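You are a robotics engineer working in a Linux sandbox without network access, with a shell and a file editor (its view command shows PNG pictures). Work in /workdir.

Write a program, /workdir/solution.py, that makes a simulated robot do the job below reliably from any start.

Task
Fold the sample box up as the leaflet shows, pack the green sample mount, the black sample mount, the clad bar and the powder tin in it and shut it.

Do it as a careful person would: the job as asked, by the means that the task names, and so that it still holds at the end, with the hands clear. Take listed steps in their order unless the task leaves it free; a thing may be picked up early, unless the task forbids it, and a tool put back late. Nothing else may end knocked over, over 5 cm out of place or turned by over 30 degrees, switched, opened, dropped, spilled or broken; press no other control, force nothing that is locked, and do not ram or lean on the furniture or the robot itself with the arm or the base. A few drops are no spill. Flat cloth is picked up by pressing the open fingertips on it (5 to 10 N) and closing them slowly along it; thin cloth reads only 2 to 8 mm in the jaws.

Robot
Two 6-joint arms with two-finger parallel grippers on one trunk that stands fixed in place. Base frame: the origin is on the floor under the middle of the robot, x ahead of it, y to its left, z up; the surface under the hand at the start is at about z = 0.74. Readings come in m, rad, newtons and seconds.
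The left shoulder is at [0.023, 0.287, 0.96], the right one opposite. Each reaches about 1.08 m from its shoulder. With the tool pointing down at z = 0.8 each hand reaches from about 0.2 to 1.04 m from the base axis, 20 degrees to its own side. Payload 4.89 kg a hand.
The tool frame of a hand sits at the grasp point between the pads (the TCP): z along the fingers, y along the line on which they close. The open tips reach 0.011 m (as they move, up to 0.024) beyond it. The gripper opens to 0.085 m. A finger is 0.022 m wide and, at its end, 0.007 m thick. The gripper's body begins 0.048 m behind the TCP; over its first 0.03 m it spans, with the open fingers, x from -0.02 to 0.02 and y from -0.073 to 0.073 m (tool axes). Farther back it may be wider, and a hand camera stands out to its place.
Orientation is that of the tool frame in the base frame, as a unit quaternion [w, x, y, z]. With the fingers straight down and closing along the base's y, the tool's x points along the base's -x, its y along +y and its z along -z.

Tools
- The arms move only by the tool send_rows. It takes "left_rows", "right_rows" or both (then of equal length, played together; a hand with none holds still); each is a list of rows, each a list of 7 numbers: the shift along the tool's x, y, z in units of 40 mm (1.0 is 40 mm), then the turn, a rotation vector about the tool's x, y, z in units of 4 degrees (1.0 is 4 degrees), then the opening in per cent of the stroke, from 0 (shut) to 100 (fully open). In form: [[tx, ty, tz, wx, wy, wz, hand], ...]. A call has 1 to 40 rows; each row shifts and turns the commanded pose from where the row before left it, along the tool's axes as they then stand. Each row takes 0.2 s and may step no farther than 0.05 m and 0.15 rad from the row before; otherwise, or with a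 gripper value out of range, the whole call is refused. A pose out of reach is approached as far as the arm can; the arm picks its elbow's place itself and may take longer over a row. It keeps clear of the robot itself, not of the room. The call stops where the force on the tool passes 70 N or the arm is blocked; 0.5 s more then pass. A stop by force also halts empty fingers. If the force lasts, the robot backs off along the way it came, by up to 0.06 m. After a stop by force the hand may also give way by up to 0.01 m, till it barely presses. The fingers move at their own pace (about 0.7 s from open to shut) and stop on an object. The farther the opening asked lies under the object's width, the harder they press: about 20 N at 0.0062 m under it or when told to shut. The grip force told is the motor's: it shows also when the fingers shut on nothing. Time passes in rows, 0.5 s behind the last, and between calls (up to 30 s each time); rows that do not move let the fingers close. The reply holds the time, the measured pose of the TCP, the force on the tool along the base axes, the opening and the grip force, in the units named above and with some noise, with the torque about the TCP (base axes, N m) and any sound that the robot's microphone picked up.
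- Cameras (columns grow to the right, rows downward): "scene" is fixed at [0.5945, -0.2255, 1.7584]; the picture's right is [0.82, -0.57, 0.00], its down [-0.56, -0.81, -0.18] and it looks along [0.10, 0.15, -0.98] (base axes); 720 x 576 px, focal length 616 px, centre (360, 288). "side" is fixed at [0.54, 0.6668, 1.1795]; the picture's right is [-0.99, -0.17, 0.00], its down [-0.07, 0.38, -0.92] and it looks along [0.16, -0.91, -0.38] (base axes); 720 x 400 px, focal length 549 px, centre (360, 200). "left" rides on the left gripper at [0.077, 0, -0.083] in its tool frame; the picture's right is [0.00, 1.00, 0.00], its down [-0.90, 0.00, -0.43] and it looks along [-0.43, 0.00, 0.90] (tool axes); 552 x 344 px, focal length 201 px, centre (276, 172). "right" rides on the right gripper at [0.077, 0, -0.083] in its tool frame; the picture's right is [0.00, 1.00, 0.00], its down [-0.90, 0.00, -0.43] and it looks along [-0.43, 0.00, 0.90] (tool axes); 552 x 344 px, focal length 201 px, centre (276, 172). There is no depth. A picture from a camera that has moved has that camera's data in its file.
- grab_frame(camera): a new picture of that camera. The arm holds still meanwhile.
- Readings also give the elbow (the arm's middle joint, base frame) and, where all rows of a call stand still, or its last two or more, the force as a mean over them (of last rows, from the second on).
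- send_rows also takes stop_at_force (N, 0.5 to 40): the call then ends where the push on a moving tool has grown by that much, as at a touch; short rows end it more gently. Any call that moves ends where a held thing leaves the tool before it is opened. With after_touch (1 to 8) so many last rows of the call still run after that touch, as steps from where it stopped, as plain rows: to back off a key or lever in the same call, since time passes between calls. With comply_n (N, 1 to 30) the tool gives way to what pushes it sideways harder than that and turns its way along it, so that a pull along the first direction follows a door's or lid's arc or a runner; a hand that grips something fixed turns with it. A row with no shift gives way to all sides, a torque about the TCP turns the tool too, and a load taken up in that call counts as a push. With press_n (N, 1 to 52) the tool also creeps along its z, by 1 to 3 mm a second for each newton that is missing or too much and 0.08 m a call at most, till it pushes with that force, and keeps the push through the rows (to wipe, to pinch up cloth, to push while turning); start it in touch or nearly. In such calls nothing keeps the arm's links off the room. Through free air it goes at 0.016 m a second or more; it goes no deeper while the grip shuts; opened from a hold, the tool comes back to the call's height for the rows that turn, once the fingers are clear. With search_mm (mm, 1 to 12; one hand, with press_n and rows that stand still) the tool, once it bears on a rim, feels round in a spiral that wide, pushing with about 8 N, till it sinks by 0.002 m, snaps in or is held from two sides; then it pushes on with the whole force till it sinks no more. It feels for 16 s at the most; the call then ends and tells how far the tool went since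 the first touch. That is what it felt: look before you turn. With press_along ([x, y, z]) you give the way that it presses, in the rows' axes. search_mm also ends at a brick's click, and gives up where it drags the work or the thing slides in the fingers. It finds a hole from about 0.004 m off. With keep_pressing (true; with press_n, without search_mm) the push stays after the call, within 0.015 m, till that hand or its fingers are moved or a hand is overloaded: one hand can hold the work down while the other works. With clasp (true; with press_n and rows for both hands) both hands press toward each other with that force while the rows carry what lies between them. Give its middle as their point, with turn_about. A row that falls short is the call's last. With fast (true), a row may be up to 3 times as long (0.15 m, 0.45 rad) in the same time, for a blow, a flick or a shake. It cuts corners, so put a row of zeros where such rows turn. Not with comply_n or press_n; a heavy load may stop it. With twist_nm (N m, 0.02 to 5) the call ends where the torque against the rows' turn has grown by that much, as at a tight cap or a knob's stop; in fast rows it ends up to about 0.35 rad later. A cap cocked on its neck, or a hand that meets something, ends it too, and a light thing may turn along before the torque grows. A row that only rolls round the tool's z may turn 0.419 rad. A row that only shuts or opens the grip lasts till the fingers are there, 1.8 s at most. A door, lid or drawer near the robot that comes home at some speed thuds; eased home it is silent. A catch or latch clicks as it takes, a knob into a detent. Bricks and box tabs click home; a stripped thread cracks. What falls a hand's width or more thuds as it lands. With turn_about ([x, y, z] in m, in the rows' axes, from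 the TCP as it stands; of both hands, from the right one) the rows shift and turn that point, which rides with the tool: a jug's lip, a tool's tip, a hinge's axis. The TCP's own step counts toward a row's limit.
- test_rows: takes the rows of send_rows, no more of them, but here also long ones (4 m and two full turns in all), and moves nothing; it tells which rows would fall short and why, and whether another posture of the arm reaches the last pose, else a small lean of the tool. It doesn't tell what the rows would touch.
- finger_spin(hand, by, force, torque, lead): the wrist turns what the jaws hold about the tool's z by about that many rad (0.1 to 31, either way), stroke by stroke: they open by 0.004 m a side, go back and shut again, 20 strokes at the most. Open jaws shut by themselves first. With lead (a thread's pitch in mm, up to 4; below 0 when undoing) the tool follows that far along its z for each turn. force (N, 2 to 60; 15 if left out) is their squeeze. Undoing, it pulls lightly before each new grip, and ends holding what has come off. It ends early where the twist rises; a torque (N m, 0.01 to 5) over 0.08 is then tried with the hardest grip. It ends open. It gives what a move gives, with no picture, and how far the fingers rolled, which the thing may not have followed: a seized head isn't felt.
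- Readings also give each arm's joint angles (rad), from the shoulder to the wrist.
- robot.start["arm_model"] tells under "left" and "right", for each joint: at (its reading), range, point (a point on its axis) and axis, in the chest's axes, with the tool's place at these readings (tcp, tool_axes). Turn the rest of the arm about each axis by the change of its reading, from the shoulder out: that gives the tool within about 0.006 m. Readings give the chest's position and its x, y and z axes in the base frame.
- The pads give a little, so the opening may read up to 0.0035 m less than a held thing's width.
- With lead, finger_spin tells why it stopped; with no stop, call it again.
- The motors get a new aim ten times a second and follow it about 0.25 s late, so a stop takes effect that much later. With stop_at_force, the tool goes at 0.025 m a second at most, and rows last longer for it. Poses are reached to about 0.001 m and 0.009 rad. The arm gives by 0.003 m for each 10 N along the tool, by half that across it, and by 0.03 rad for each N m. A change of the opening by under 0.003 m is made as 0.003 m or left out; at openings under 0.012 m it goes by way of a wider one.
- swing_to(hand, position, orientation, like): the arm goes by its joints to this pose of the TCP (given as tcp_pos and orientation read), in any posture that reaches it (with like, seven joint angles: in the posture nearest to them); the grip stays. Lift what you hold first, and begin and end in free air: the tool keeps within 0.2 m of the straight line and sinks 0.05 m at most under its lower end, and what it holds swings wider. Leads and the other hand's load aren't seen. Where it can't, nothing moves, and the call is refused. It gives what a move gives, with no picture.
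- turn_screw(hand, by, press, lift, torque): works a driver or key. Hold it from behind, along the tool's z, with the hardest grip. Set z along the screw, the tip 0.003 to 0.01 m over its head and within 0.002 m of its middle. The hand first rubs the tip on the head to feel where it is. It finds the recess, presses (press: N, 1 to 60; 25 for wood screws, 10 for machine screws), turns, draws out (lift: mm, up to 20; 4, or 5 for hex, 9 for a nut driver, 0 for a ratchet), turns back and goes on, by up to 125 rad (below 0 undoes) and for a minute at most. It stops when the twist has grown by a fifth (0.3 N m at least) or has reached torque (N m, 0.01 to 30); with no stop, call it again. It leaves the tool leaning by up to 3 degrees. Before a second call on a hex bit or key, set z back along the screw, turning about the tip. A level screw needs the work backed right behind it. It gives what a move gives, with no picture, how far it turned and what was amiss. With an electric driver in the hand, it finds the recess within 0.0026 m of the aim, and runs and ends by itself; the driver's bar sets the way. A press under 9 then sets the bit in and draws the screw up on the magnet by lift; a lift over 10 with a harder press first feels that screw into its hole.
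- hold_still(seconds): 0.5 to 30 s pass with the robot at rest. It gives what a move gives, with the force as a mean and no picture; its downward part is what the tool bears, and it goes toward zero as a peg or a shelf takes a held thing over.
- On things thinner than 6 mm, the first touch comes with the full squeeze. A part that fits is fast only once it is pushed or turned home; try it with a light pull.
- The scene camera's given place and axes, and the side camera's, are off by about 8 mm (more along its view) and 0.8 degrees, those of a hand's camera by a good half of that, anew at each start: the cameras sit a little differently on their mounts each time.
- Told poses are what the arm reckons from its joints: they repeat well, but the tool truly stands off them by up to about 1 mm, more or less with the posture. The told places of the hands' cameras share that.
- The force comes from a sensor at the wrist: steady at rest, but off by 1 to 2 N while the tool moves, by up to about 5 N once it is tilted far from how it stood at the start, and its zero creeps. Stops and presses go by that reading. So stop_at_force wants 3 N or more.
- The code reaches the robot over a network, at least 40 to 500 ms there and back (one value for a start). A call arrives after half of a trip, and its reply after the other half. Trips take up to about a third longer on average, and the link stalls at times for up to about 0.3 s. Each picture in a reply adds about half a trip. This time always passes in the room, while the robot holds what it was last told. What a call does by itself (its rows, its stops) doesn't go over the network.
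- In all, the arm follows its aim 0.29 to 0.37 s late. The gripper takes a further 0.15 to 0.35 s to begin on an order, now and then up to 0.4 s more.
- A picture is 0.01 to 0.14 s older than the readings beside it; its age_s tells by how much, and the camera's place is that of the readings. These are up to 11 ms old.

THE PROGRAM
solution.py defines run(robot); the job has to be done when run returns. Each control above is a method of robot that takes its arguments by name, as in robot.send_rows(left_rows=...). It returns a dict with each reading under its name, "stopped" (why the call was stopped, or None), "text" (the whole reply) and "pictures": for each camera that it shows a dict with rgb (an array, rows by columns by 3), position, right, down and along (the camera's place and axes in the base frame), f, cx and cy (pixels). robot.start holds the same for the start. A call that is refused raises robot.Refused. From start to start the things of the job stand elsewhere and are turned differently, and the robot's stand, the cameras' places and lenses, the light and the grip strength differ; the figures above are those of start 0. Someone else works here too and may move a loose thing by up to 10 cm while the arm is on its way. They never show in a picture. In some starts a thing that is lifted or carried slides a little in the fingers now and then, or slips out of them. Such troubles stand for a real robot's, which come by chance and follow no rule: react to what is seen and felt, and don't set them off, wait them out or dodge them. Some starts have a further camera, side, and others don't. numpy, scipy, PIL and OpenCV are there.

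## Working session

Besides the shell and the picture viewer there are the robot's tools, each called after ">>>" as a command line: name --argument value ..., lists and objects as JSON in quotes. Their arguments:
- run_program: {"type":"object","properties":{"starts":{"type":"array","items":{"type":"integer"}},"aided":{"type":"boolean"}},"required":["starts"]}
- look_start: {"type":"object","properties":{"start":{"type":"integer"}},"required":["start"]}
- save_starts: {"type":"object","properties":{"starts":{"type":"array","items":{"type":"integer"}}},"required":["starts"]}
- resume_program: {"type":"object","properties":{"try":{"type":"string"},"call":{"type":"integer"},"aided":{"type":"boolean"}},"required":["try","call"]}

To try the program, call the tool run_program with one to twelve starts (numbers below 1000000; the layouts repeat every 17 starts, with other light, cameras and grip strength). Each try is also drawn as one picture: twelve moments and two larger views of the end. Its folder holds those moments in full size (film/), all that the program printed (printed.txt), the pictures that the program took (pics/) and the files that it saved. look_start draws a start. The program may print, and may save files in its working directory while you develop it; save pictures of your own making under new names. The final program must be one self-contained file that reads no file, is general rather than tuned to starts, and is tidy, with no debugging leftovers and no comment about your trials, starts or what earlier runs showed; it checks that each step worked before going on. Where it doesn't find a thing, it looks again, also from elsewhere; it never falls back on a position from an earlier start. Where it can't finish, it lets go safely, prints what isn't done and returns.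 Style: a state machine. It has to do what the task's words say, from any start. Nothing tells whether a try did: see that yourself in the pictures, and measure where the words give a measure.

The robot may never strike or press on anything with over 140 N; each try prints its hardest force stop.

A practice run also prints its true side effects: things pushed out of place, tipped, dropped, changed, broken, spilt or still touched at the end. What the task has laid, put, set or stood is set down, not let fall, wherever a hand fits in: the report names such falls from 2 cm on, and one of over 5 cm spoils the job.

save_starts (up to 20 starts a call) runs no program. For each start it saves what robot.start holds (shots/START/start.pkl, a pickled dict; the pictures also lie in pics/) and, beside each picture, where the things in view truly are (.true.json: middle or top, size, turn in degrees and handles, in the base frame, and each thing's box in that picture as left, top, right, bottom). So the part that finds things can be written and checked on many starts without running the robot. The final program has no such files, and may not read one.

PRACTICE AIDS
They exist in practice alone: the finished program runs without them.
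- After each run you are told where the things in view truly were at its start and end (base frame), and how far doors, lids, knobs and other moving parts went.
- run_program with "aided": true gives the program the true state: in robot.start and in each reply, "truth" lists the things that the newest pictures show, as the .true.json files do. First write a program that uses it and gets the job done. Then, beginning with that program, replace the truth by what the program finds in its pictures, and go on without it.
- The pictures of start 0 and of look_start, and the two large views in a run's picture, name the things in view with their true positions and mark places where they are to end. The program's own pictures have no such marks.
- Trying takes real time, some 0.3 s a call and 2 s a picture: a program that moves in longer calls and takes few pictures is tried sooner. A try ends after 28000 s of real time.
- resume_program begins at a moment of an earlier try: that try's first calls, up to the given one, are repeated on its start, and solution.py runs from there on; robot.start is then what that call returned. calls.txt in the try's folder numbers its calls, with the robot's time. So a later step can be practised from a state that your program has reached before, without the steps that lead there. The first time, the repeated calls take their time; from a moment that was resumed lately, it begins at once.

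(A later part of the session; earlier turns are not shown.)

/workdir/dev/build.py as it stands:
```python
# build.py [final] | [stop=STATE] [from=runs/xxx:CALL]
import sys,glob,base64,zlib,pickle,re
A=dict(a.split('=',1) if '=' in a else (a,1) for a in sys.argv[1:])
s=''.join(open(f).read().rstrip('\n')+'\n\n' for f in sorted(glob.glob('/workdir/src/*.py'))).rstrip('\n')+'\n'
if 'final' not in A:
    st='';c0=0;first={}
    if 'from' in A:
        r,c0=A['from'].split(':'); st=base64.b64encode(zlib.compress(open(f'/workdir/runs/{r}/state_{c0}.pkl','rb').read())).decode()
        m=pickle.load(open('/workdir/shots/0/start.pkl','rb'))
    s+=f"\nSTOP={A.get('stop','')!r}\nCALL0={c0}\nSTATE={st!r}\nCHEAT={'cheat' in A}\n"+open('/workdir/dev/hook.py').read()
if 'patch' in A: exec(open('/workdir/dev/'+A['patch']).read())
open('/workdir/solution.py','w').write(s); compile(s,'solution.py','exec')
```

```bash
cd /workdir && cat dev/v.py dev/hook.py; cat src/40_robot.py; sed -n 300,320p src/30_vision.py
```

```text
import sys,glob,json,os,pickle,time
import numpy as np,cv2
np.set_printoptions(precision=2,suppress=True,linewidth=170)
for f in sorted(glob.glob('/workdir/src/*.py')): exec(compile(open(f).read(),f,'exec'))
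def pic(path):
    c=json.load(open(path.replace('.png','.json'))); c['rgb']=cv2.imread(path)[:,:,::-1].copy(); return c
def view(path,err=None,blockers=()):
    v=View(path.split('_')[-1][:-4],pic(path),np.zeros(6) if err is None else err,blockers); v.path=path; return v
def truth(i):
    T={}
    for f in glob.glob(f'/workdir/shots/{i}/pics/*.true.json'):
        for t in json.load(open(f))['things']: T[t['name']]=t
    return T
def trueplace(i):
    t=truth(i)['sample box']; return Place(t['centre'][0]*1000,t['centre'][1]*1000,wrap(t['yaw']+90))
def draw(v,place,folds,k=2,reach=2.5):
    im=cv2.resize(v.rgb.astype(np.uint8)[:,:,::-1],None,fx=k,fy=k,interpolation=cv2.INTER_CUBIC)
    E=expected_edges(v,place,folds); F=find_edges(E,reach); m=edge_misses([F],place,folds); ok={(i,f) for i,f,x in zip(F.index,F.face,m) if abs(x)<1}
    for i,f,kind,p in zip(E.index,E.face,E.kind,E.pixel):
        cv2.circle(im,tuple(np.round(((p+0.5)*k-0.5)*8).astype(int)),10,[(0,160,0),(255,120,0),(0,220,220)][kind] if (i,f) in ok else [(0,0,255),(255,0,255),(0,120,255)][kind],-1,cv2.LINE_AA,3)
    return im
def tile(ims,cols,out):
    h=max(i.shape[0] for i in ims); w=max(i.shape[1] for i in ims); W=np.zeros((h*((len(ims)+cols-1)//cols),w*cols,3),np.uint8)
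    for j,i in enumerate(ims): W[(j//cols)*h:(j//cols)*h+i.shape[0],(j%cols)*w:(j%cols)*w+i.shape[1]]=i
    cv2.imwrite(out,W)
class FakeStart:
    def __init__(s,i): s.start=pickle.load(open(f'/workdir/shots/{i}/start.pkl','rb'))
def startview(i,cam):
    H=Hands(FakeStart(i)); return View(cam,H.reply['pictures'][cam],np.zeros(6),np.vstack([H.balls(h) for h in HANDS]))
exec(open('/workdir/dev/hook.py').read().split('KINDS =')[1].split('_print =')[0].join(['KINDS =','']))
def state(run,n): return rich(pickle.load(open(f'/workdir/runs/{run}/state_{n}.pkl','rb')))
def picfiles(run):
    calls=[l.split() for l in open(f'/workdir/runs/{run}/calls.txt')]
    ns=[int(c[0]) for c in calls if 'grab_frame' in c]
    fs=[f for f in sorted(glob.glob(f'/workdir/runs/{run}/pics/*.png'),key=lambda f:int(os.path.basename(f).split('_')[0])) if not os.path.basename(f).startswith('000')]
    return dict(zip(ns[len(ns)-len(fs):],fs))
def shots(run):
    out={}
    p=f'/workdir/runs/{run}/shots.pkl'
    if os.path.exists(p):
        f=open(p,'rb')
        while True:
            try: d=pickle.load(f); out[d['n']]=d
            except EOFError: break
    return out
def runviews(run,ns,S):
    out=[]; P=picfiles(run); B=shots(run)
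    for n in ns:
        f=P[n]; c=f.split('_')[-1][:-4]
        out.append(view(f,S['errors'][c],B[n]['balls'] if n in B else ()))
    return out

def truefolds(d):
    T=d['truth']; F={}
    for n in PANELS:
        t=T.get('sample box '+n.replace('wing','lid wing').replace('flap','lid flap'))
        F[n]=t['now'] if t and 'now' in t else d['folds'][n]
    if F['lid']>80: F['back wall']=89.; F['left wing']=F['right wing']=87.
    return F
def looks(run):
    """groups of consecutive pictures"""
    B=shots(run); P=picfiles(run); out=[]
    for n in sorted(B):
        if out and out[-1][-1]==n-1: out[-1].append(n)
        else: out.append([n])
    return [g for g in out if B[g[-1]]['camera']=='scene' and B[g[0]]['box'] and any(np.any(e) for e in B[g[0]]['errors'].values())]
_C={}
def getlook(run,g):
    if run not in _C: _C[run]=shots(run),picfiles(run)
    B,P=_C[run]; V=[view(P[n],B[n]['errors'][B[n]['camera']],B[n]['balls']) for n in g]; d=B[g[-1]]; t=d['truth']['sample box']
    return V,Place(t['centre'][0]*1000,t['centre'][1]*1000,wrap(t['yaw']+90)),truefolds(d),d
def short(n): return "".join(w[0] for w in n.split()) if n!='flap' else 'fl'


# ================= development hook (not part of the final program)
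import pickle, time, traceback, base64
np.set_printoptions(precision=1, suppress=True, linewidth=200)
LOG = open("log.txt", "w"); SHOTS = open("shots.pkl", "wb")
def log(*a): print(*a, file=LOG, flush=True)
def short(n): return "".join(w[0] for w in n.replace("sample box ", "").replace("lid wing","wing").split()) if n not in ("flap", "sample box flap") else "fl"
class Spy:
    def __init__(s, r): s.r, s.start, s.Refused, s.n, s.job, s.T, s.seen = r, r.start, r.Refused, CALL0, None, {}, {}
    def __getattr__(s, name):
        def call(**k):
            rep = getattr(s.r, name)(**k); s.n += 1; J = s.job
            for t in rep.get("truth") or []: s.T[t["name"]] = t
            if name == "grab_frame":
                pickle.dump(dict(n=s.n, camera=k["camera"], balls=np.vstack([J.hands.balls(h) for h in HANDS]), truth=dict(s.T), box=J.box and tuple(J.box), folds=dict(J.folds), errors=J.errors), SHOTS); SHOTS.flush()
                return rep
            J.hands.reply = rep; box = J.box or TABLE; msg = f"#{s.n} {rep['clock']:.0f}s " + ("wait" if name == "hold_still" else "".join(o[0] for o in k if "rows" not in o))
            for h in HANDS:
                f = box.axes.T @ J.hands.force(h)
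                if h + "_rows" in k or name == "hold_still":
                    msg += f" |{h[0]} {box.from_table(J.hands.tip(h))} e{box.axes.T @ (J.hands.measured(h).point - J.hands.aim[h].point)} F{f.round().astype(int)} o{J.hands.opening(h):.1f}".replace("  ", " ").replace("[ ", "[")
                elif np.abs(f).max() > 4: msg += f" |{h[0]} F{f.round().astype(int)}"
            extra = [l[:130] for l in rep["text"].split("\n") if not l.startswith(("left_", "right_", "chest", "clock", "left joints", "right joints"))]
            log(msg, *extra, s.changes()); return rep
        return call
    def folds(s): return {short(n): round(t["now"]) for n, t in s.T.items() if "now" in t and n.startswith("sample box")}
    def changes(s):
        now = s.folds(); new = {k: v for k, v in now.items() if abs(s.seen.get(k, 0) - v) > 1}; s.seen.update(new)
        return " ".join(f"{k}:{v}" for k, v in new.items())
    def miss(s, place):
        t = s.T.get("sample box")
        return "" if not t else f"miss {place.origin[:2] - np.array(t['centre'][:2]) * 1000} {(place.yaw - t['yaw']) % 180 - 90:.1f}"
class Stop(BaseException): pass
class DevJob(Job):
    def next_state(s):
        st = Job.next_state(s); spy = s.hands.robot
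        log(f"== after #{spy.n} next {st} box {np.array(s.box) if s.box else None} cpu {time.process_time():.0f} true {' '.join(f'{k}:{v}' for k, v in spy.folds().items() if v)}")
        d = {k: v for k, v in s.__dict__.items() if k != "hands"}; d["aim"] = s.hands.aim; d["start"] = {k: spy.start[k] for k in ("arm_model", "chest position")}; d["T"] = spy.T
        pickle.dump(plain(d), open(f"state_{spy.n}.pkl", "wb"))
        if st and STOP and " ".join(st).startswith(STOP): raise Stop
        return st
    def measure(s, views, place):
        unsure = list(s.guesses[0]); f = Job.measure(s, views, place); spy = s.hands.robot; T = spy.folds()
        log(f"   look#{spy.n} match {f.match:.2f} doubt {f.doubt:.2f} moved {f.place.origin[:2] - place.origin[:2]} {f.place.yaw - place.yaw:.1f}", spy.miss(f.place), *[f"{short(n)} {f.folds[n]:.0f}/{T.get(short(n))}" for n in unsure])
        if CHEAT and "sample box" in spy.T:
            folds = {n: spy.T.get("sample box " + n.replace("wing", "lid wing"), spy.T.get("sample box " + n, {})).get("now", f.folds[n]) for n in PANELS}
            t = spy.T["sample box"]; true = Place(t["centre"][0] * 1000, t["centre"][1] * 1000, wrap(t["yaw"] + 90))
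            g = fit_box(views, true, folds, (), (4, 2.5)); log(f"      cheat match {g.match:.2f} doubt {g.doubt:.2f}", spy.miss(g.place))
            return Fit(g.place if np.linalg.norm(g.place.origin - true.origin) < 2.2 and abs(wrap(g.place.yaw - true.yaw)) < 1 else true, folds, 1, 0)
        return f
    def map_table(s, view, *a):
        Job.map_table(s, view, *a); T = s.hands.robot.T
        log(f"   items#{s.hands.robot.n} {view.camera}", *[f"{n[:5]}{'' if p.shape == ITEMS[n] else '[flip]' if p.shape.height == ITEMS[n].height else '[side]'} {np.array(p.place)}" + (f" miss {np.linalg.norm(p.origin[:2] - np.array(T[n]['centre'][:2]) * 1000):.1f}" if n in T else "") for n, p in s.items.items()])
    def carry(s, name, grasp, way, *a):
        log("   carry", name, tuple(grasp), np.array(way[-1])); return Job.carry(s, name, grasp, way, *a)
    def draw_out(s, name):
        log("   draw_out", name); return Job.draw_out(s, name)
    def survey(s):
        Job.survey(s); log("   table", np.array(s.table), s.hands.robot.miss(s.box), {k: v.round(1).tolist() for k, v in s.errors.items()})
KINDS = {c.__name__: c for c in (Place, Table, Hold, Pose, Item, Shape)}
def plain(v):
    if type(v).__name__ in KINDS: return ("NT", type(v).__name__, [plain(x) for x in v])
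    if isinstance(v, Area): return ("AREA", np.packbits(v.distances == 0))
    if type(v) is dict: return {k: plain(x) for k, x in v.items()}
    if type(v) is tuple: return ("T", [plain(x) for x in v])
    if type(v) is list: return [plain(x) for x in v]
    return v
def rich(v):
    if type(v) is list: return [rich(x) for x in v]
    if type(v) is dict: return {k: rich(x) for k, x in v.items()}
    if type(v) is tuple:
        if v[0] == "NT": return KINDS[v[1]](*map(rich, v[2]))
        if v[0] == "AREA": return Area(np.unpackbits(v[1])[:Area.GRID[..., 0].size].reshape(Area.GRID.shape[:2]))
        return tuple(map(rich, v[1]))
    return v
_print = print
def print(*a, **k):
    if "file" not in k: log("!!", *a)
    _print(*a, **k)
def run(robot):
    spy = Spy(robot)
    if STATE:
        import zlib
        d = rich(pickle.loads(zlib.decompress(base64.b64decode(STATE)))); spy.start = {**d.pop("start"), **robot.hold_still(seconds=0.5)}; spy.T = d.pop("T"); spy.n += 1
    job = spy.job = DevJob(spy)
    if STATE:
        job.hands.aim = d.pop("aim"); job.__dict__.update(d)
        job.items = {n: p if isinstance(p, Item) else Item(ITEMS[n], p) for n, p in job.items.items()}
    try: job.run()
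    except Stop: pass
    except Exception: log(traceback.format_exc()); raise

# ---------------------------------------------------------------- the robot

HANDS = ("left", "right")
OTHER = {"left": "right", "right": "left"}
SIDE = {"left": 1, "right": -1}
STROKE = 85.3
BACK_EDGE = (-11, 0, 0)
Pose = namedtuple("Pose", "point axes opening step", defaults=(0.0, 40.0))
TABLE = Place(0, 0, 0)


class Trouble(Exception):
    """A step did not go as it should."""


def tip_length(opening):
    """How far the fingertips reach beyond the TCP."""
    return float(np.sqrt(57.5 ** 2 - (opening / 2 - 5.7) ** 2) - 33)


def down(camera, lean=0.0, toward=None):
    """Tool axes with the fingers down, the camera on this heading and the wrist leaning."""
    x = heading(camera)
    return turn(np.cross(Z, heading(camera if toward is None else toward)), lean) \
        @ np.stack([x, np.cross(-Z, x), -Z], 1)


def tip_pose(place, point, axes, opening=0.0, edge=(0, 0, 0)):
    """The pose that brings the fingertips (or one edge of them) to a point, in a place's axes."""
    axes = place.axes @ axes
    return Pose(place.to_table(point) - axes @ (vec(*edge) + Z * tip_length(opening)), axes, opening)


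def raised(pose, by):
    return pose._replace(point=pose.point + Z * by)


def slow(step, *poses):
    return [pose._replace(step=step) for pose in poses]


def gripper_balls(pose):
    """Balls (x, y, z, radius) that roughly fill the gripper and its camera."""
    tip, half = tip_length(pose.opening), pose.opening / 2
    balls = [(77, 0, -90, 24), (0, 0, -85, 36), (0, 0, -115, 40), (0, 0, -155, 40)]
    for s in (1, -1):
        balls += [(x, s * (half + 3.5), tip - z, 6.5) for x in (5, -5) for z in (6, 15)]
        balls += [(0, s * (half + 5), tip - 28, 13)]
        balls += [(0, s * ((half + 11) * (1 - t) + (46 + half / 5) * t), (tip - 44) * (1 - t) - 62 * t, 18)
                  for t in (0, 0.33, 0.67, 1)]
    balls = np.array(balls)
    return np.c_[pose.point + balls[:, :3] @ pose.axes.T, balls[:, 3]]


class Arm:
    """The kinematics of one arm, to tell what it reaches and where its links then are."""

    JOINTS = [0, 1, 3, 4, 5, 6]

    def __init__(self, start, hand):
        model = start["arm_model"][hand]
        chest = from_base(start["chest position"])
        self.zero, self.limits, points, self.ways = (
            np.array(model[key])[self.JOINTS] for key in ("at", "range", "point", "axis"))
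        self.points = chest + 1000 * points
        self.tool = Pose(chest + 1000 * np.array(model["tcp"]),
                         Rotation.from_matrix(np.array(model["tool_axes"]).T).as_matrix())

    def chain(self, angles):
        """The tool's place and axes at these joint angles, and each joint's place and axis."""
        axes, shift, points, ways = np.eye(3), np.zeros(3), [], []
        for point, way, angle in zip(self.points, self.ways, np.degrees(angles - self.zero)):
            points.append(axes @ point + shift)
            ways.append(axes @ way)
            joint = turn(ways[-1], angle)
            axes, shift = joint @ axes, joint @ (shift - points[-1]) + points[-1]
        return axes @ self.tool.point + shift, axes @ self.tool.axes, np.array(points), np.array(ways)

    def solve(self, pose):
        """Joint angles for the pose with the elbow well bent, or None."""
        angles = self.zero
        for _ in range(30):
            point, axes, points, ways = self.chain(angles)
            miss = np.r_[pose.point - point, 300 * Rotation.from_matrix(pose.axes @ axes.T).as_rotvec()]
            if np.abs(miss).max() < 0.5:
                return angles if angles[2] > 0.3 else None
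            slopes = np.vstack([np.cross(ways, point - points).T, 300 * ways.T])
            change = slopes.T @ np.linalg.solve(slopes @ slopes.T + 10 * np.eye(6), miss)
            angles = np.clip(angles + change / max(1, np.abs(change).max() / 0.4),
                             self.limits[:, 0] + 0.1, self.limits[:, 1] - 0.1)
        return None

    def within_reach(self, pose):
        """The pose, drawn back toward the shoulder as far as it takes to reach it."""
        back = unit((self.points[0] - pose.point) * (1, 1, 0))
        drawn = (pose._replace(point=pose.point + back * by) for by in range(0, 160, 20))
        return next((near for near in drawn if self.solve(near) is not None), pose)

    def balls(self, angles):
        """Balls that roughly fill the links."""
        point, axes, joints, _ = self.chain(angles)
        across, wrist = unit(joints[1] - joints[0]), point - 242 * axes[:, 2]
        links = [(joints[1], joints[2] + 131 * across, 58), (joints[2] + 131 * across, joints[2], 58),
                 (joints[2], joints[3], 44), (joints[3] - 15 * across, joints[4], 42),
                 (joints[4] + 30 * unit(joints[4] - wrist), wrist, 42),
                 (wrist - 25 * axes[:, 2], point - 170 * axes[:, 2], 42)]
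        return np.array([(*(a + (b - a) * t), radius) for a, b, radius in links
                         for t in np.linspace(0, 1, int(np.linalg.norm(b - a) / 35) + 2)])


class Hands:
    """Moves the two hands through poses given in table coordinates."""

    GIVE = vec(0.2, 0.2, 0.4)  # mm per newton along the tool's axes

    def __init__(self, robot):
        self.robot = robot
        self.reply = robot.start
        self.arms = {hand: Arm(robot.start, hand) for hand in HANDS}
        self.aim = {hand: self.measured(hand) for hand in HANDS}
        self.clicks = 0

    def measured(self, hand):
        w, *xyz = self.reply[hand + "_orientation"]
        return Pose(from_base(self.reply[hand + "_tcp_pos"]), Rotation.from_quat([*xyz, w]).as_matrix(),
                    min(self.opening(hand), STROKE))

    def opening(self, hand):
        return max(0.0, 1000 * self.reply[hand + "_opening"])

    def force(self, hand):
        return np.array(self.reply[hand + "_contact_force"])

    def tip(self, hand, edge=(0, 0, 0)):
        pose = self.measured(hand)
        return pose.point + pose.axes @ (vec(*edge) + Z * tip_length(pose.opening))

    def balls(self, hand):
        angles = np.array(self.reply[hand + "_joint angles"])[Arm.JOINTS]
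        return np.vstack([self.arms[hand].balls(angles), gripper_balls(self.measured(hand))])

    def take_aim(self, hand, loaded=True):
        """Reckons the arm's aim anew from where the tool is and what pushes it."""
        point, axes, *_ = self.measured(hand)
        if loaded:
            point = point - axes @ (self.GIVE * (axes.T @ self.force(hand)))
        self.aim[hand] = Pose(point, axes, self.aim[hand].opening)

    def listen(self, reply):
        self.clicks += sum(line.count("click") for line in reply["text"].split("\n") if "heard" in line)
        return reply

    def picture(self, camera):
        return self.listen(self.robot.grab_frame(camera=camera))["pictures"][camera]

    def wait(self, seconds):
        self.reply = self.listen(self.robot.hold_still(seconds=seconds))

    def row_poses(self, ways):
        """Cuts the ways into rows; hands that move together keep step from pose to pose."""
        now, rows = {hand: self.aim[hand] for hand in ways}, []
        for k in range(max(map(len, ways.values()))):
            goal = {hand: way[min(k, len(way) - 1)] for hand, way in ways.items()}
            twist = {h: Rotation.from_matrix(now[h].axes.T @ goal[h].axes).as_rotvec() for h in ways}
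            count = int(np.ceil(max(max(np.linalg.norm(goal[h].point - now[h].point) / goal[h].step,
                                        np.linalg.norm(twist[h]) / 0.13, 1) for h in ways) - 1e-6))
            for t in np.arange(1, count + 1) / count:
                rows.append({h: Pose(now[h].point + t * (goal[h].point - now[h].point),
                                     now[h].axes @ Rotation.from_rotvec(t * twist[h]).as_matrix(),
                                     now[h].opening + t * (goal[h].opening - now[h].opening))
                             for h in ways})
            now = goal
        return rows

    def row(self, hand, pose):
        last, self.aim[hand] = self.aim[hand], pose
        twist = Rotation.from_matrix(last.axes.T @ pose.axes).as_rotvec()
        return [*map(float, last.axes.T @ (pose.point - last.point) / 40),
                *map(float, np.degrees(twist) / 4), float(np.clip(100 * pose.opening / STROKE, 0, 100))]

    def move_both(self, ways, holding=False, **options):
        """Plays the ways. Tells whether a touch, or the loss of what the hand is holding, cut them short.

        Card that merely slides off the fingers also stops a call; the ways then go on from there.
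        """
        rows = self.row_poses(ways)
        for first in range(0, len(rows), 40):
            steps = {hand + "_rows": [self.row(hand, row[hand]) for row in rows[first:first + 40]] for hand in ways}
            self.reply = self.listen(self.robot.send_rows(**steps, **options))
            stop = self.reply["stopped"]
            meant = {hand: self.aim[hand].point for hand in ways}
            if stop or "press_n" in options:
                for hand in ways:
                    self.take_aim(hand)
            if stop and "left the tool" in stop:
                played = sum(map(int, re.findall(r"stopped in row (\d+)", self.reply["text"])[:1]))
                rest = rows[np.clip(first + played - 1, first, len(rows) - 1):]
                return holding or self.move_both({hand: [row[hand] for row in rest] for hand in ways}, **options)
            if stop and "changed" in stop and "stop_at_force" in options:
                return True
            if stop:
                raise Trouble(stop)
            for hand in ways:
                if "press_n" not in options and np.linalg.norm(self.measured(hand).point - meant[hand]) > 35:
                    self.take_aim(hand)
                    raise Trouble(f"the {hand} hand fell short")
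        return False

    def move(self, hand, *poses, **options):
        return self.move_both({hand: poses}, **options)

    def shift(self, hand, by, step=40.0, **options):
        pose = self.aim[hand]
        return self.move(hand, pose._replace(point=pose.point + by, step=step), **options)

    def feel(self, hand, by, force=4.0):
        """Moves gently until something is touched; tells whether it was."""
        return self.shift(hand, by, 3.0, stop_at_force=force)

    def lower(self, **goals):
        """Brings the hands down gently through what should be free air."""
        if self.move_both({hand: slow(5, goal) for hand, goal in goals.items()}, stop_at_force=7):
            raise Trouble("the fingers came down on something")

    def grip(self, hand, opening, rows=4):
        self.move(hand, *[self.aim[hand]._replace(opening=opening)] * rows)

    def press(self, hand, force, shift=(0, 0, 0)):
        """Presses straight down, and keeps pressing until the hand is moved."""
        pose = self.aim[hand]
        self.move(hand, *[pose._replace(point=pose.point + shift)] * 6, press_n=force, keep_pressing=True,
                  press_along=[float(v) for v in pose.axes.T @ -Z])

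    def travel_way(self, hand, goal, height):
        """Up, across with the fingertips at least this high, and down to the goal."""
        start, end = (self.arms[hand].within_reach(raised(pose, max(0, height + 6 - gripper_balls(pose)[4:, 2].min())))
                      for pose in (self.aim[hand]._replace(step=40.0), goal._replace(step=40.0)))
        middle = Pose((start.point + end.point) / 2, down(180), end.opening)
        if Rotation.from_matrix(start.axes.T @ end.axes).magnitude() > 2.0:
            return [start, middle, end, goal]
        return [start, end, end, goal]

    def travel(self, height, **goals):
        self.move_both({hand: self.travel_way(hand, goal, height) for hand, goal in goals.items()})
        for hand in goals:
            if np.linalg.norm(self.measured(hand).point - self.aim[hand].point) > 2.5:
                self.take_aim(hand, loaded=False)
                self.move(hand, goals[hand])

    found = fit_box(views, place, scanned, loose) if loose else given
    return given if given.match > found.match + 0.02 else found


# ---------------------------------------------------------------- the table

class Area:
    """A part of the table top, which tells how far points are from it."""

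    STEP = 3.0
    GRID = table_grid(STEP, 0, (250, 1300), (-900, 500))

    def __init__(self, mask):
        self.distances = self.STEP * cv2.distanceTransform(1 - mask.astype(np.uint8), cv2.DIST_L2, 5)

    @classmethod
    def within(cls, outlines):
        return cls(fill(cls.GRID.shape[:2], [((o - cls.GRID[0, 0]) / cls.STEP)[:, 1::-1] for o in outlines]))

    def distance(self, points):
        return View.sample(self.distances, ((points - self.GRID[0, 0]) / self.STEP)[..., 1::-1])
```

```bash
cd /workdir && python3 dev/build.py && md5sum solution.py
```

```text
89eaf6a46ead0262d9143dcca396629d  solution.py
```

>>> run_program --starts '[252,250,185]' --aided true

```text
start 252: the program ran to its end; ended at 1147 s after 525 calls; force stops 0; side effects: none; picture: runs/086_start252/film.png
truly, at the start (base frame, m): sample box middle [0.666, -0.234, 0.741], turned -119.0 degrees; green sample mount middle [0.661, 0.084, 0.75], turned 90.0 degrees; sample box inside top [0.667, -0.235, 0.743], turned -119.0 degrees; black sample mount middle [0.604, -0.013, 0.75], turned 51.0 degrees; clad bar middle [0.574, -0.554, 0.749], turned -12.0 degrees; powder tin middle [0.663, -0.428, 0.752], turned -103.0 degrees; sample box right back ear middle [0.695, -0.378, 0.741], turned to 0.0 degrees (shut 90.0, open 0.0); sample box right side middle [0.611, -0.331, 0.741], turned to 0.0 degrees (shut 90.0, open 0.0); sample box left front ear middle [0.635, -0.09, 0.741], turned to 0.0 degrees (shut 90.0, open 0.0); sample box inner wall middle [0.542, -0.165, 0.741], turned to 0.0 degrees (shut 90.0, open 0.0); sample box right lid wing middle [0.782, -0.416, 0.741], turned to 0.0 degrees (shut 90.0, open 0.0); sample box wall top middle [0.562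, -0.176, 0.741], turned to 0.0 degrees (shut 90.0, open 0.0); sample box right front ear middle [0.527, -0.283, 0.741], turned to 0.0 degrees (shut 90.0, open 0.0); sample box front wall middle [0.582, -0.187, 0.741], turned to -0.0 degrees (shut 90.0, open 0.0); outer cone middle [0.68, 0.265, 0.876], turned -90.0 degrees; sample box left side middle [0.72, -0.137, 0.741], turned to 0.0 degrees (shut 90.0, open 0.0)
truly, at the end (base frame, m): sample box middle [0.564, -0.141, 0.741], turned -86.0 degrees; green sample mount middle [0.535, -0.11, 0.753], turned 94.0 degrees; sample box inside top [0.565, -0.141, 0.743], turned -86.0 degrees; black sample mount middle [0.59, -0.105, 0.753], turned 56.0 degrees; clad bar middle [0.599, -0.171, 0.752], turned -86.0 degrees; powder tin middle [0.541, -0.176, 0.755], turned -98.0 degrees; sample box right front ear middle [0.495, -0.214, 0.761], turned to 89.5 degrees (shut 90.0, open 0.0); sample box wall top middle [0.49, -0.146, 0.78], turned to 90.1 degrees (shut 90.0, open 0.0); sample box front wall middle [0.487, -0.147, 0.761], turned to 89.2 degrees (shut 90.0, open 0.0); sample box inner wall middle [0.494, -0.146, 0.761], turned to 88.8 degrees (shut 90.0, open 0.0); sample box lid flap middle [0.501, -0.146, 0.759], turned to 100.6 degrees (shut 90.0, open 0.0); sample box right side middle [0.57, -0.232, 0.761], turned to 89.5 degrees (shut 90.0, open 0.0); sample box right lid wing middle [0.573, -0.228, 0.762], turned to 87.1 degrees (shut 90.0, open 0.0); outer cone middle [0.68, 0.265, 0.876], turned -90.0 degrees; sample box lid middle [0.568, -0.141, 0.777], turned to 92.0 degrees (shut 90.0, open 0.0); union nut middle [0.68, 0.265, 0.839], turned -90.0 degrees
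truly, parts that move: sample box right back ear turns from 90 (shut) to 0 (open) degrees: 0 at the start, -43.1 to 153.7 on the way, 90 at the end; sample box right side turns from 90 (shut) to 0 (open) degrees: 0 at the start, -0.1 to 150.1 on the way, 89.5 at the end; sample box left front ear turns from 90 (shut) to 0 (open) degrees: 0 at the start, -35.2 to 153.7 on the way, 89.5 at the end; sample box inner wall turns from 90 (shut) to 0 (open) degrees: 0 at the start, 0 to 109.4 on the way, 88.8 at the end; sample box right lid wing turns from 90 (shut) to 0 (open) degrees: 0 at the start, 0 to 122.8 on the way, 87.1 at the end; sample box wall top turns from 90 (shut) to 0 (open) degrees: 0 at the start, -0.4 to 98.2 on the way, 90.1 at the end; sample box right front ear turns from 90 (shut) to 0 (open) degrees: 0 at the start, -43.2 to 153 on the way, 89.5 at the end; sample box front wall turns from 90 (shut) to 0 (open) degrees: -0 at the start, -0 to 90.7 on the way, 89.2 at the end
The box is folded, packed and shut.

start 250: the program ran to its end; ended at 1034 s after 441 calls; force stops 0; side effects: none; picture: runs/086_start250/film.png
truly, at the start (base frame, m): sample box middle [0.562, -0.19, 0.741], turned -65.0 degrees; green sample mount middle [0.535, 0.058, 0.75], turned -35.0 degrees; sample box inside top [0.563, -0.189, 0.743], turned -65.0 degrees; black sample mount middle [0.605, 0.087, 0.75], turned -111.0 degrees; clad bar middle [0.659, -0.488, 0.749], turned -155.0 degrees; powder tin middle [0.581, -0.407, 0.752], turned 88.0 degrees; outer cone middle [0.63, 0.265, 0.876], turned -90.0 degrees; union nut middle [0.63, 0.265, 0.839], turned -90.0 degrees; scrap tray middle [0.71, 0.11, 0.752], turned -90.0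 degrees; sample box right front ear middle [0.521, -0.332, 0.741], turned to 0.0 degrees (shut 90.0, open 0.0); sample box inner wall middle [0.434, -0.25, 0.741], turned to 0.0 degrees (shut 90.0, open 0.0); sample box wall top middle [0.454, -0.241, 0.741], turned to -0.0 degrees (shut 90.0, open 0.0); sample box left back ear middle [0.601, -0.049, 0.741], turned to 0.0 degrees (shut 90.0, open 0.0); sample box left lid wing middle [0.69, -0.017, 0.741], turned to 0.0 degrees (shut 90.0, open 0.0); sample box front wall middle [0.475, -0.231, 0.741], turned to -0.0 degrees (shut 90.0, open 0.0); sample box left side middle [0.514, -0.089, 0.741], turned to 0.0 degrees (shut 90.0, open 0.0)
truly, at the end (base frame, m): sample box middle [0.512, -0.148, 0.741], turned -80.0 degrees; green sample mount middle [0.481, -0.122, 0.753], turned -25.0 degrees; sample box inside top [0.514, -0.148, 0.743], turned -80.0 degrees; black sample mount middle [0.534, -0.112, 0.753], turned -101.0 degrees; clad bar middle [0.55, -0.18, 0.752], turned -80.0 degrees; powder tin middle [0.495, -0.187, 0.755], turned 97.0 degrees; sample box right front ear middle [0.451, -0.227, 0.761], turned to 89.5 degrees (shut 90.0, open 0.0); sample box wall top middle [0.44, -0.161, 0.78], turned to 91.9 degrees (shut 90.0, open 0.0); sample box front wall middle [0.437, -0.161, 0.761], turned to 89.2 degrees (shut 90.0, open 0.0); sample box inner wall middle [0.444, -0.16, 0.761], turned to 87.0 degrees (shut 90.0, open 0.0); sample box lid flap middle [0.449, -0.159, 0.76], turned to 98.8 degrees (shut 90.0, open 0.0); sample box right side middle [0.528, -0.239, 0.761], turned to 89.5 degrees (shut 90.0, open 0.0); sample box right lid wing middle [0.529, -0.234, 0.763], turned to 87.1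 degrees (shut 90.0, open 0.0); outer cone middle [0.63, 0.265, 0.876], turned -90.0 degrees; union nut middle [0.63, 0.265, 0.839], turned -90.0 degrees; burnt lens middle [0.6, 0.405, 0.748], turned -90.0 degrees
truly, parts that move: sample box right front ear turns from 90 (shut) to 0 (open) degrees: 0 at the start, -45.4 to 152.9 on the way, 89.5 at the end; sample box inner wall turns from 90 (shut) to 0 (open) degrees: 0 at the start, -0.7 to 109.1 on the way, 87 at the end; sample box wall top turns from 90 (shut) to 0 (open) degrees: -0 at the start, -0.3 to 98.6 on the way, 91.9 at the end; sample box left back ear turns from 90 (shut) to 0 (open) degrees: 0 at the start, -36.5 to 159 on the way, 91.4 at the end; sample box left lid wing turns from 90 (shut) to 0 (open) degrees: 0 at the start, 0 to 123.6 on the way, 87.1 at the end; sample box front wall turns from 90 (shut) to 0 (open) degrees: -0 at the start, -0 to 91 on the way, 89.2 at the end; sample box left side turns from 90 (shut) to 0 (open) degrees: 0 at the start, -0.1 to 148.4 on the way, 89.3 at the end; sample box left front ear turns from 90 (shut) to 0 (open) degrees: 0 at the start, -36.6 to 166.4 on the way, 89.5 at the end
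The box is folded, packed and shut.

start 185: the program ran to its end; ended at 1081 s after 528 calls; force stops 0; side effects: none; picture: runs/086_start185/film.png
truly, at the start (base frame, m): sample box middle [0.731, -0.256, 0.741], turned -82.0 degrees; green sample mount middle [0.647, -0.032, 0.75], turned 92.0 degrees; sample box inside top [0.733, -0.256, 0.743], turned -82.0 degrees; black sample mount middle [0.864, -0.048, 0.75], turned -61.0 degrees; clad bar middle [0.974, -0.405, 0.749], turned -41.0 degrees; powder tin middle [0.588, -0.436, 0.752], turned 143.0 degrees; outer cone middle [0.78, 0.265, 0.876], turned -90.0 degrees; union nut middle [0.78, 0.265, 0.839], turned -90.0 degrees; scrap tray middle [0.86, 0.11, 0.752], turned -90.0 degrees; sample box right front ear middle [0.649, -0.379, 0.741], turned to 0.0 degrees (shut 90.0, open 0.0); sample box left side middle [0.716, -0.146, 0.741], turned to 0.0 degrees (shut 90.0, open 0.0); sample box left front ear middle [0.62, -0.159, 0.741], turned to 0.0 degrees (shut 90.0, open 0.0); sample box inner wall middle [0.591, -0.275, 0.741], turned to 0.0 degrees (shut 90.0, open 0.0); sample box left back ear middle [0.811, -0.134, 0.741], turned to 0.0 degrees (shut 90.0, open 0.0); burnt lens middle [0.75, 0.405, 0.748], turned -90.0 degrees; sample box wall top middle [0.613, -0.272, 0.741], turned to 0.0 degrees (shut 90.0, open 0.0)
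truly, at the end (base frame, m): sample box middle [0.64, -0.149, 0.741], turned -84.0 degrees; green sample mount middle [0.61, -0.12, 0.753], turned 97.0 degrees; sample box inside top [0.642, -0.149, 0.743], turned -84.0 degrees; black sample mount middle [0.664, -0.113, 0.753], turned -55.0 degrees; clad bar middle [0.676, -0.178, 0.752], turned -85.0 degrees; powder tin middle [0.621, -0.184, 0.755], turned 149.0 degrees; sample box right front ear middle [0.574, -0.224, 0.761], turned to 89.5 degrees (shut 90.0, open 0.0); sample box wall top middle [0.567, -0.157, 0.78], turned to 89.9 degrees (shut 90.0, open 0.0); sample box front wall middle [0.564, -0.157, 0.761], turned to 89.2 degrees (shut 90.0, open 0.0); sample box inner wall middle [0.571, -0.156, 0.761], turned to 89.1 degrees (shut 90.0, open 0.0); sample box lid flap middle [0.577, -0.156, 0.76], turned to 101.0 degrees (shut 90.0, open 0.0); sample box right side middle [0.649, -0.241, 0.761], turned to 89.4 degrees (shut 90.0, open 0.0); sample box right lid wing middle [0.651, -0.236, 0.763], turned to 87.1 degrees (shut 90.0, open 0.0); sample box left front ear middle [0.561, -0.089, 0.761], turned to 89.5 degrees (shut 90.0, open 0.0)
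truly, parts that move: sample box right front ear turns from 90 (shut) to 0 (open) degrees: 0 at the start, -39.7 to 152.7 on the way, 89.5 at the end; sample box left side turns from 90 (shut) to 0 (open) degrees: 0 at the start, -0.2 to 149 on the way, 89.3 at the end; sample box left front ear turns from 90 (shut) to 0 (open) degrees: 0 at the start, -39 to 159.6 on the way, 89.5 at the end; sample box inner wall turns from 90 (shut) to 0 (open) degrees: 0 at the start, -0.3 to 109.1 on the way, 89.1 at the end; sample box left back ear turns from 90 (shut) to 0 (open) degrees: 0 at the start, -39 to 155.9 on the way, 90.2 at the end; sample box wall top turns from 90 (shut) to 0 (open) degrees: 0 at the start, -0.5 to 98.3 on the way, 89.9 at the end; sample box front wall turns from 90 (shut) to 0 (open) degrees: -0 at the start, -0 to 90.8 on the way, 89.2 at the end; sample box right side turns from 90 (shut) to 0 (open) degrees: 0 at the start, -0.1 to 149.2 on the way, 89.4 at the end
The box is folded, packed and shut.
```

```bash
cd /workdir && cp dev/final_v10.py solution.py && grep -E "^==|look#" runs/086_start252/log.txt | cut -c1-220 | sed -n 40,130p; awk '{printf "%s:%s:%s ", $1,$2,substr($4,1,4)}' runs/085_start252/calls.txt | fold -w 220 | tail -22
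```

```text
   look#280 match 0.87 doubt 0.11 moved [-0.6  0.3] -0.1 miss [-1.9  0.1] 0.0 bw 45/46
   look#288 match 0.83 doubt 0.11 moved [ 0.6 -0.6] -0.0 miss [-1.2 -0.4] -0.0 bw 45/46
   look#300 match 0.87 doubt 0.13 moved [-0.6  1.1] 0.1 miss [-0.8 -0.3] 0.1 bw 46/46 l 23/22 rw 66/66
== after #300 next ('bend', 'left wing') box [ 564.2 -145.3    4.1] cpu 51 true rfe:90 rs:90 iw:89 wt:90 fw:89 bw:46 rbe:90 ls:90 lbe:91 l:22 lfe:90 lw:1 rw:66
   look#305 match 0.83 doubt 0.12 moved [-0.1 -0.1] -0.1 miss [-0.9 -0.4] -0.0 bw 45/46
   look#313 match 0.82 doubt 0.13 moved [-0.3 -0.1] 0.0 miss [-1.2 -0.4] 0.0 bw 45/46
   look#324 match 0.84 doubt 0.13 moved [-0.   0.6] -0.0 miss [-1.2  0.1] 0.0 bw 45/46 l 24/22 lw 66/66
== after #324 next ('bend', 'flap') box [ 563.8 -144.9    4. ] cpu 60 true rfe:90 rs:90 iw:89 wt:90 fw:89 bw:46 rbe:90 ls:90 lbe:91 l:22 lfe:90 lw:66 rw:66
   look#329 match 0.84 doubt 0.11 moved [-0.9  0.1] -0.1 miss [-2.1  0.2] -0.0 bw 45/46
   look#338 match 0.80 doubt 0.13 moved [ 1.  -0.6] -0.1 miss [-1.1 -0.4] -0.1 bw 45/46
   look#350 match 0.80 doubt 0.13 moved [-0.1  1.4] 0.0 miss [-0.2  0. ] -0.1 bw 40/46 l 15/19 fl 44/None
== after #350 next ('bend', 'back wall') box [ 563.8 -144.     3.9] cpu 68 true rfe:90 rs:90 iw:89 wt:90 fw:89 bw:46 rbe:90 ls:90 lbe:91 l:19 lfe:90 lw:66 rw:66 lf:66
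   look#355 match 0.79 doubt 0.11 moved [-1.2  0.1] 0.1 miss [-1.3  0.1] -0.0 bw 39/36
   look#363 match 0.83 doubt 0.13 moved [ 0.3 -0.5] 0.1 miss [-2.  -0.4] 0.0 bw 39/36
   look#377 match 0.84 doubt 0.13 moved [0.1 1.2] -0.1 miss [-0.9 -0.2] -0.0 bw 42/36 l 29/25 rw 65/64
== after #377 next ('bend', 'flap') box [ 563.1 -143.2    4. ] cpu 74 true rfe:90 rs:90 iw:89 wt:90 fw:89 bw:36 rbe:90 ls:89 lbe:90 l:25 lfe:90 lw:66 rw:64 lf:66
   look#383 match 0.83 doubt 0.11 moved [-0.2 -0.2] -0.0 miss [-1.1 -0.4] -0.1 bw 43/45 l 27/25
   look#391 match 0.65 doubt 0.12 moved [ 0.6 -0.8] -0.1 miss [-1.5 -1.2] -0.2 bw 44/45 l 26/25
   look#403 match 0.83 doubt 0.12 moved [-0.1  1.3] 0.1 miss [-0.6 -0.9] -0.1 bw 37/45 l 21/24 fl 70/None
== after #403 next ('pack', 'green sample mount') box [ 563.4 -142.9    3.9] cpu 81 true rfe:90 rs:90 iw:89 wt:90 fw:89 bw:45 rbe:90 ls:89 lbe:90 l:24 lfe:90 lw:66 rw:64 lf:68
   look#406 match 0.98 doubt 0.27 moved [-0.7  0.1] 0.1 miss [-1.3 -0.8] -0.0 bw 36/45
== after #416 next ('pack', 'black sample mount') box [ 562.7 -142.8    4. ] cpu 83 true rfe:90 rs:90 iw:89 wt:90 fw:89 bw:34 rbe:90 ls:89 lbe:90 l:24 lfe:90 lw:66 rw:64 lf:68
   look#418 match 0.98 doubt 0.26 moved [-0.  -0.1] 0.0 miss [-1.3 -0.9] -0.0 bw 36/34
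== after #428 next ('pack', 'clad bar') box [ 562.7 -142.9    4. ] cpu 85 true rfe:90 rs:90 iw:89 wt:90 fw:89 bw:34 rbe:90 ls:89 lbe:90 l:24 lfe:90 lw:66 rw:64 lf:68
   look#430 match 0.98 doubt 0.26 moved [0. 0.] 0.0 miss [-1.3 -0.8] -0.0 bw 36/34
== after #441 next ('pack', 'clad bar') box [ 562.7 -142.8    4. ] cpu 86 true rfe:90 rs:90 iw:89 wt:90 fw:89 bw:34 rbe:90 ls:89 lbe:90 l:24 lfe:90 lw:66 rw:64 lf:68
   look#443 match 0.98 doubt 0.26 moved [-0.  0.] -0.0 miss [-1.3 -0.8] -0.0 bw 36/34
== after #453 next ('pack', 'powder tin') box [ 562.7 -142.8    4. ] cpu 87 true rfe:90 rs:90 iw:89 wt:90 fw:89 bw:34 rbe:90 ls:89 lbe:90 l:24 lfe:90 lw:66 rw:64 lf:68
   look#456 match 0.98 doubt 0.27 moved [ 0. -0.] -0.0 miss [-1.3 -0.8] -0.0 bw 36/34
== after #466 next ('squeeze_flap',) box [ 562.7 -142.8    4. ] cpu 89 true rfe:90 rs:90 iw:89 wt:90 fw:89 bw:34 rbe:90 ls:89 lbe:90 l:24 lfe:90 lw:66 rw:64 lf:68
   look#470 match 0.86 doubt 0.12 moved [ 0.8 -0.1] -0.0 miss [-0.5 -0.9] -0.0 bw 37/34
   look#486 match 0.91 doubt 0.10 moved [0.2 0. ] 0.2 miss [-0.3  0.1] 0.2 bw 45/34 l 26/25 fl 101/None
== after #486 next ('shut',) box [ 563.7 -142.9    4.2] cpu 95 true rfe:90 rs:90 iw:89 wt:90 fw:90 bw:34 rbe:90 ls:89 lbe:90 l:25 lfe:90 lw:66 rw:64 lf:101
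   look#489 match 0.96 doubt 0.25 moved [-0.8 -0.3] -0.1 miss [-1.1 -0.1] 0.0 bw 45/34 l 26/25
   look#493 match 0.90 doubt 0.10 moved [0.7 0.1] 0.1 miss [-0.4  0. ] 0.1 bw 45/34 l 26/25
   look#522 match 0.81 doubt 0.08 moved [-0.7  1.6] -0.2 miss [-1.1 -0.4] -0.0 bw 90/86 l 93/92 fl 62/None lw 78/87 rw 83/87
== after #522 next None box [ 562.9 -141.4    4. ] cpu 106 true rfe:90 rs:90 iw:89 wt:90 fw:89 bw:86 rbe:90 ls:89 lbe:90 l:92 lfe:90 lw:87 rw:87 lf:101
 202:430.6:send 203:433.4:send 204:434.3:send 205:436.3:send 206:437.2:send 207:438.2:send 208:439.2:send 209:440.2:send 210:441.1:send 211:442.2:send 212:443.1:send 213:444.1:send 214:447.1:send 215:448.9:send 216:450.8
:send 217:452.8:send 218:454.3:send 219:456.1:send 220:456.4:grab 221:456.6:grab 222:456.9:grab 223:463.8:send 224:464.7:send 225:468.5:send 226:468.7:grab 227:469.0:grab 228:469.3:grab 229:470.6:send 230:473.5:send 231:
475.5:send 232:477.5:send 233:482.4:send 234:482.6:grab 235:482.9:grab 236:483.1:grab 237:484.6:send 238:486.8:send 239:488.4:send 240:489.3:send 241:490.5:send 242:492.1:send 243:496.9:send 244:501.3:send 245:508.9:hold
 246:510.7:send 247:512.3:send 248:512.5:grab 249:512.8:grab 250:513.0:grab 251:519.4:send 252:520.4:send 253:523.2:send 254:523.4:grab 255:523.6:grab 256:523.9:grab 257:525.3:send 258:528.3:send 259:530.3:send 260:532.2
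:send 261:534.8:send 262:535.0:grab 263:535.3:grab 264:535.6:grab 265:538.8:send 266:540.3:send 267:545.9:send 268:553.6:hold 269:557.6:send 270:560.0:send 271:565.6:hold 272:568.0:send 273:569.6:send 274:571.2:send 275:
575.1:send 276:576.1:send 277:576.3:grab 278:576.6:grab 279:576.9:grab 280:583.2:send 281:586.6:send 282:586.8:grab 283:587.1:grab 284:587.4:grab 285:590.3:send 286:593.2:send 287:595.2:send 288:597.2:send 289:600.4:send
 290:600.6:grab 291:600.8:grab 292:601.1:grab 293:605.4:send 294:607.0:send 295:611.8:send 296:619.4:hold 297:621.8:send 298:623.4:send 299:625.0:send 300:629.6:send 301:630.5:send 302:630.7:grab 303:631.0:grab 304:631.2
:grab 305:637.4:send 306:640.9:send 307:641.1:grab 308:641.4:grab 309:641.6:grab 310:644.7:send 311:647.7:send 312:649.7:send 313:651.6:send 314:655.6:send 315:655.9:grab 316:656.2:grab 317:656.5:grab 318:661.2:send 319:
662.8:send 320:668.4:send 321:676.0:hold 322:678.4:send 323:680.0:send 324:681.6:send 325:685.6:send 326:685.7:grab 327:686.0:grab 328:686.3:grab 329:690.7:send 330:694.1:send 331:694.2:grab 332:694.5:grab 333:694.8:grab
 334:697.0:send 335:700.0:send 336:702.0:send 337:703.9:send 338:707.9:send 339:708.8:send 340:709.0:grab 341:709.3:grab 342:709.5:grab 343:714.0:send 344:715.6:send 345:720.5:send 346:728.2:hold 347:730.6:send 348:732.1
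:send 349:733.8:send 350:739.9:send 351:740.8:send 352:741.0:grab 353:741.3:grab 354:741.5:grab 355:747.4:send 356:750.8:send 357:751.0:grab 358:751.3:grab 359:751.5:grab 360:754.3:send 361:757.3:send 362:759.2:send 363:
761.2:send 364:764.0:send 365:764.2:grab 366:764.4:grab 367:764.7:grab 368:768.9:send 369:770.5:send 370:774.8:send 371:782.5:hold 372:786.5:send 373:788.9:send 374:794.5:hold 375:796.9:send 376:798.5:send 377:800.1:send
 378:804.0:send 379:805.0:send 380:805.2:grab 381:805.5:grab 382:805.8:grab 383:811.9:send 384:815.3:send 385:815.5:grab 386:815.8:grab 387:816.0:grab 388:820.3:send 389:823.3:send 390:825.3:send 391:827.3:send 392:831.5
:send 393:831.7:grab 394:832.0:grab 395:832.2:grab 396:837.9:send 397:839.5:send 398:843.2:send 399:850.9:hold 400:853.3:send 401:854.8:send 402:856.4:send 403:861.6:send 404:862.5:send 405:862.7:grab 406:863.0:grab 407:
863.2:grab 408:870.0:send 409:873.3:send 410:873.5:grab 411:873.8:grab 412:874.1:grab 413:877.1:send 414:880.0:send 415:882.0:send 416:884.0:send 417:886.7:send 418:886.9:grab 419:887.2:grab 420:887.4:grab 421:891.3:send
 422:892.8:send 423:897.0:send 424:904.6:hold 425:908.6:send 426:911.0:send 427:916.7:hold 428:919.0:send 429:920.6:send 430:922.1:send 431:926.3:send 432:927.3:send 433:927.5:grab 434:927.8:grab 435:928.1:grab 436:933.7
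:send 437:937.1:send 438:937.3:grab 439:937.5:grab 440:937.8:grab 441:941.1:send 442:944.1:send 443:946.0:send 444:948.0:send 445:952.2:send 446:952.4:grab 447:952.7:grab 448:953.0:grab 449:959.4:send 450:961.0:send 451:
965.0:send 452:972.6:hold 453:975.0:send 454:976.6:send 455:978.3:send 456:983.5:send 457:984.5:send 458:984.7:grab 459:985.0:grab 460:985.3:grab 461:990.9:send 462:994.3:send 463:994.5:grab 464:994.7:grab 465:995.0:grab
 466:997.9:send 467:1000.8:send 468:1002.8:send 469:1004.9:send 470:1007.8:send 471:1008.0:grab 472:1008.2:grab 473:1008.5:grab 474:1012.7:send 475:1014.2:send 476:1018.2:send 477:1025.9:hold 478:1029.9:send 479:1032.2:s
end 480:1037.9:hold 481:1040.3:send 482:1041.8:send 483:1043.4:send 484:1047.4:send 485:1047.6:grab 486:1047.9:grab 487:1048.2:grab 488:1054.0:send 489:1057.4:send 490:1058.3:send 491:1058.5:grab 492:1058.8:grab 493:1059
.1:grab 494:1063.5:send 495:1066.5:send 496:1068.5:send 497:1070.5:send 498:1074.8:send 499:1075.0:grab 500:1075.3:grab 501:1075.6:grab 502:1081.3:send 503:1082.9:send 504:1086.8:send 505:1094.5:hold 506:1096.9:send 507:
1098.4:send 508:1100.0:send 509:1105.2:send 510:1105.3:grab 511:1105.6:grab 512:1105.9:grab 513:1110.6:send 514:1111.6:send 515:1115.2:send 516:1116.1:send 
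```

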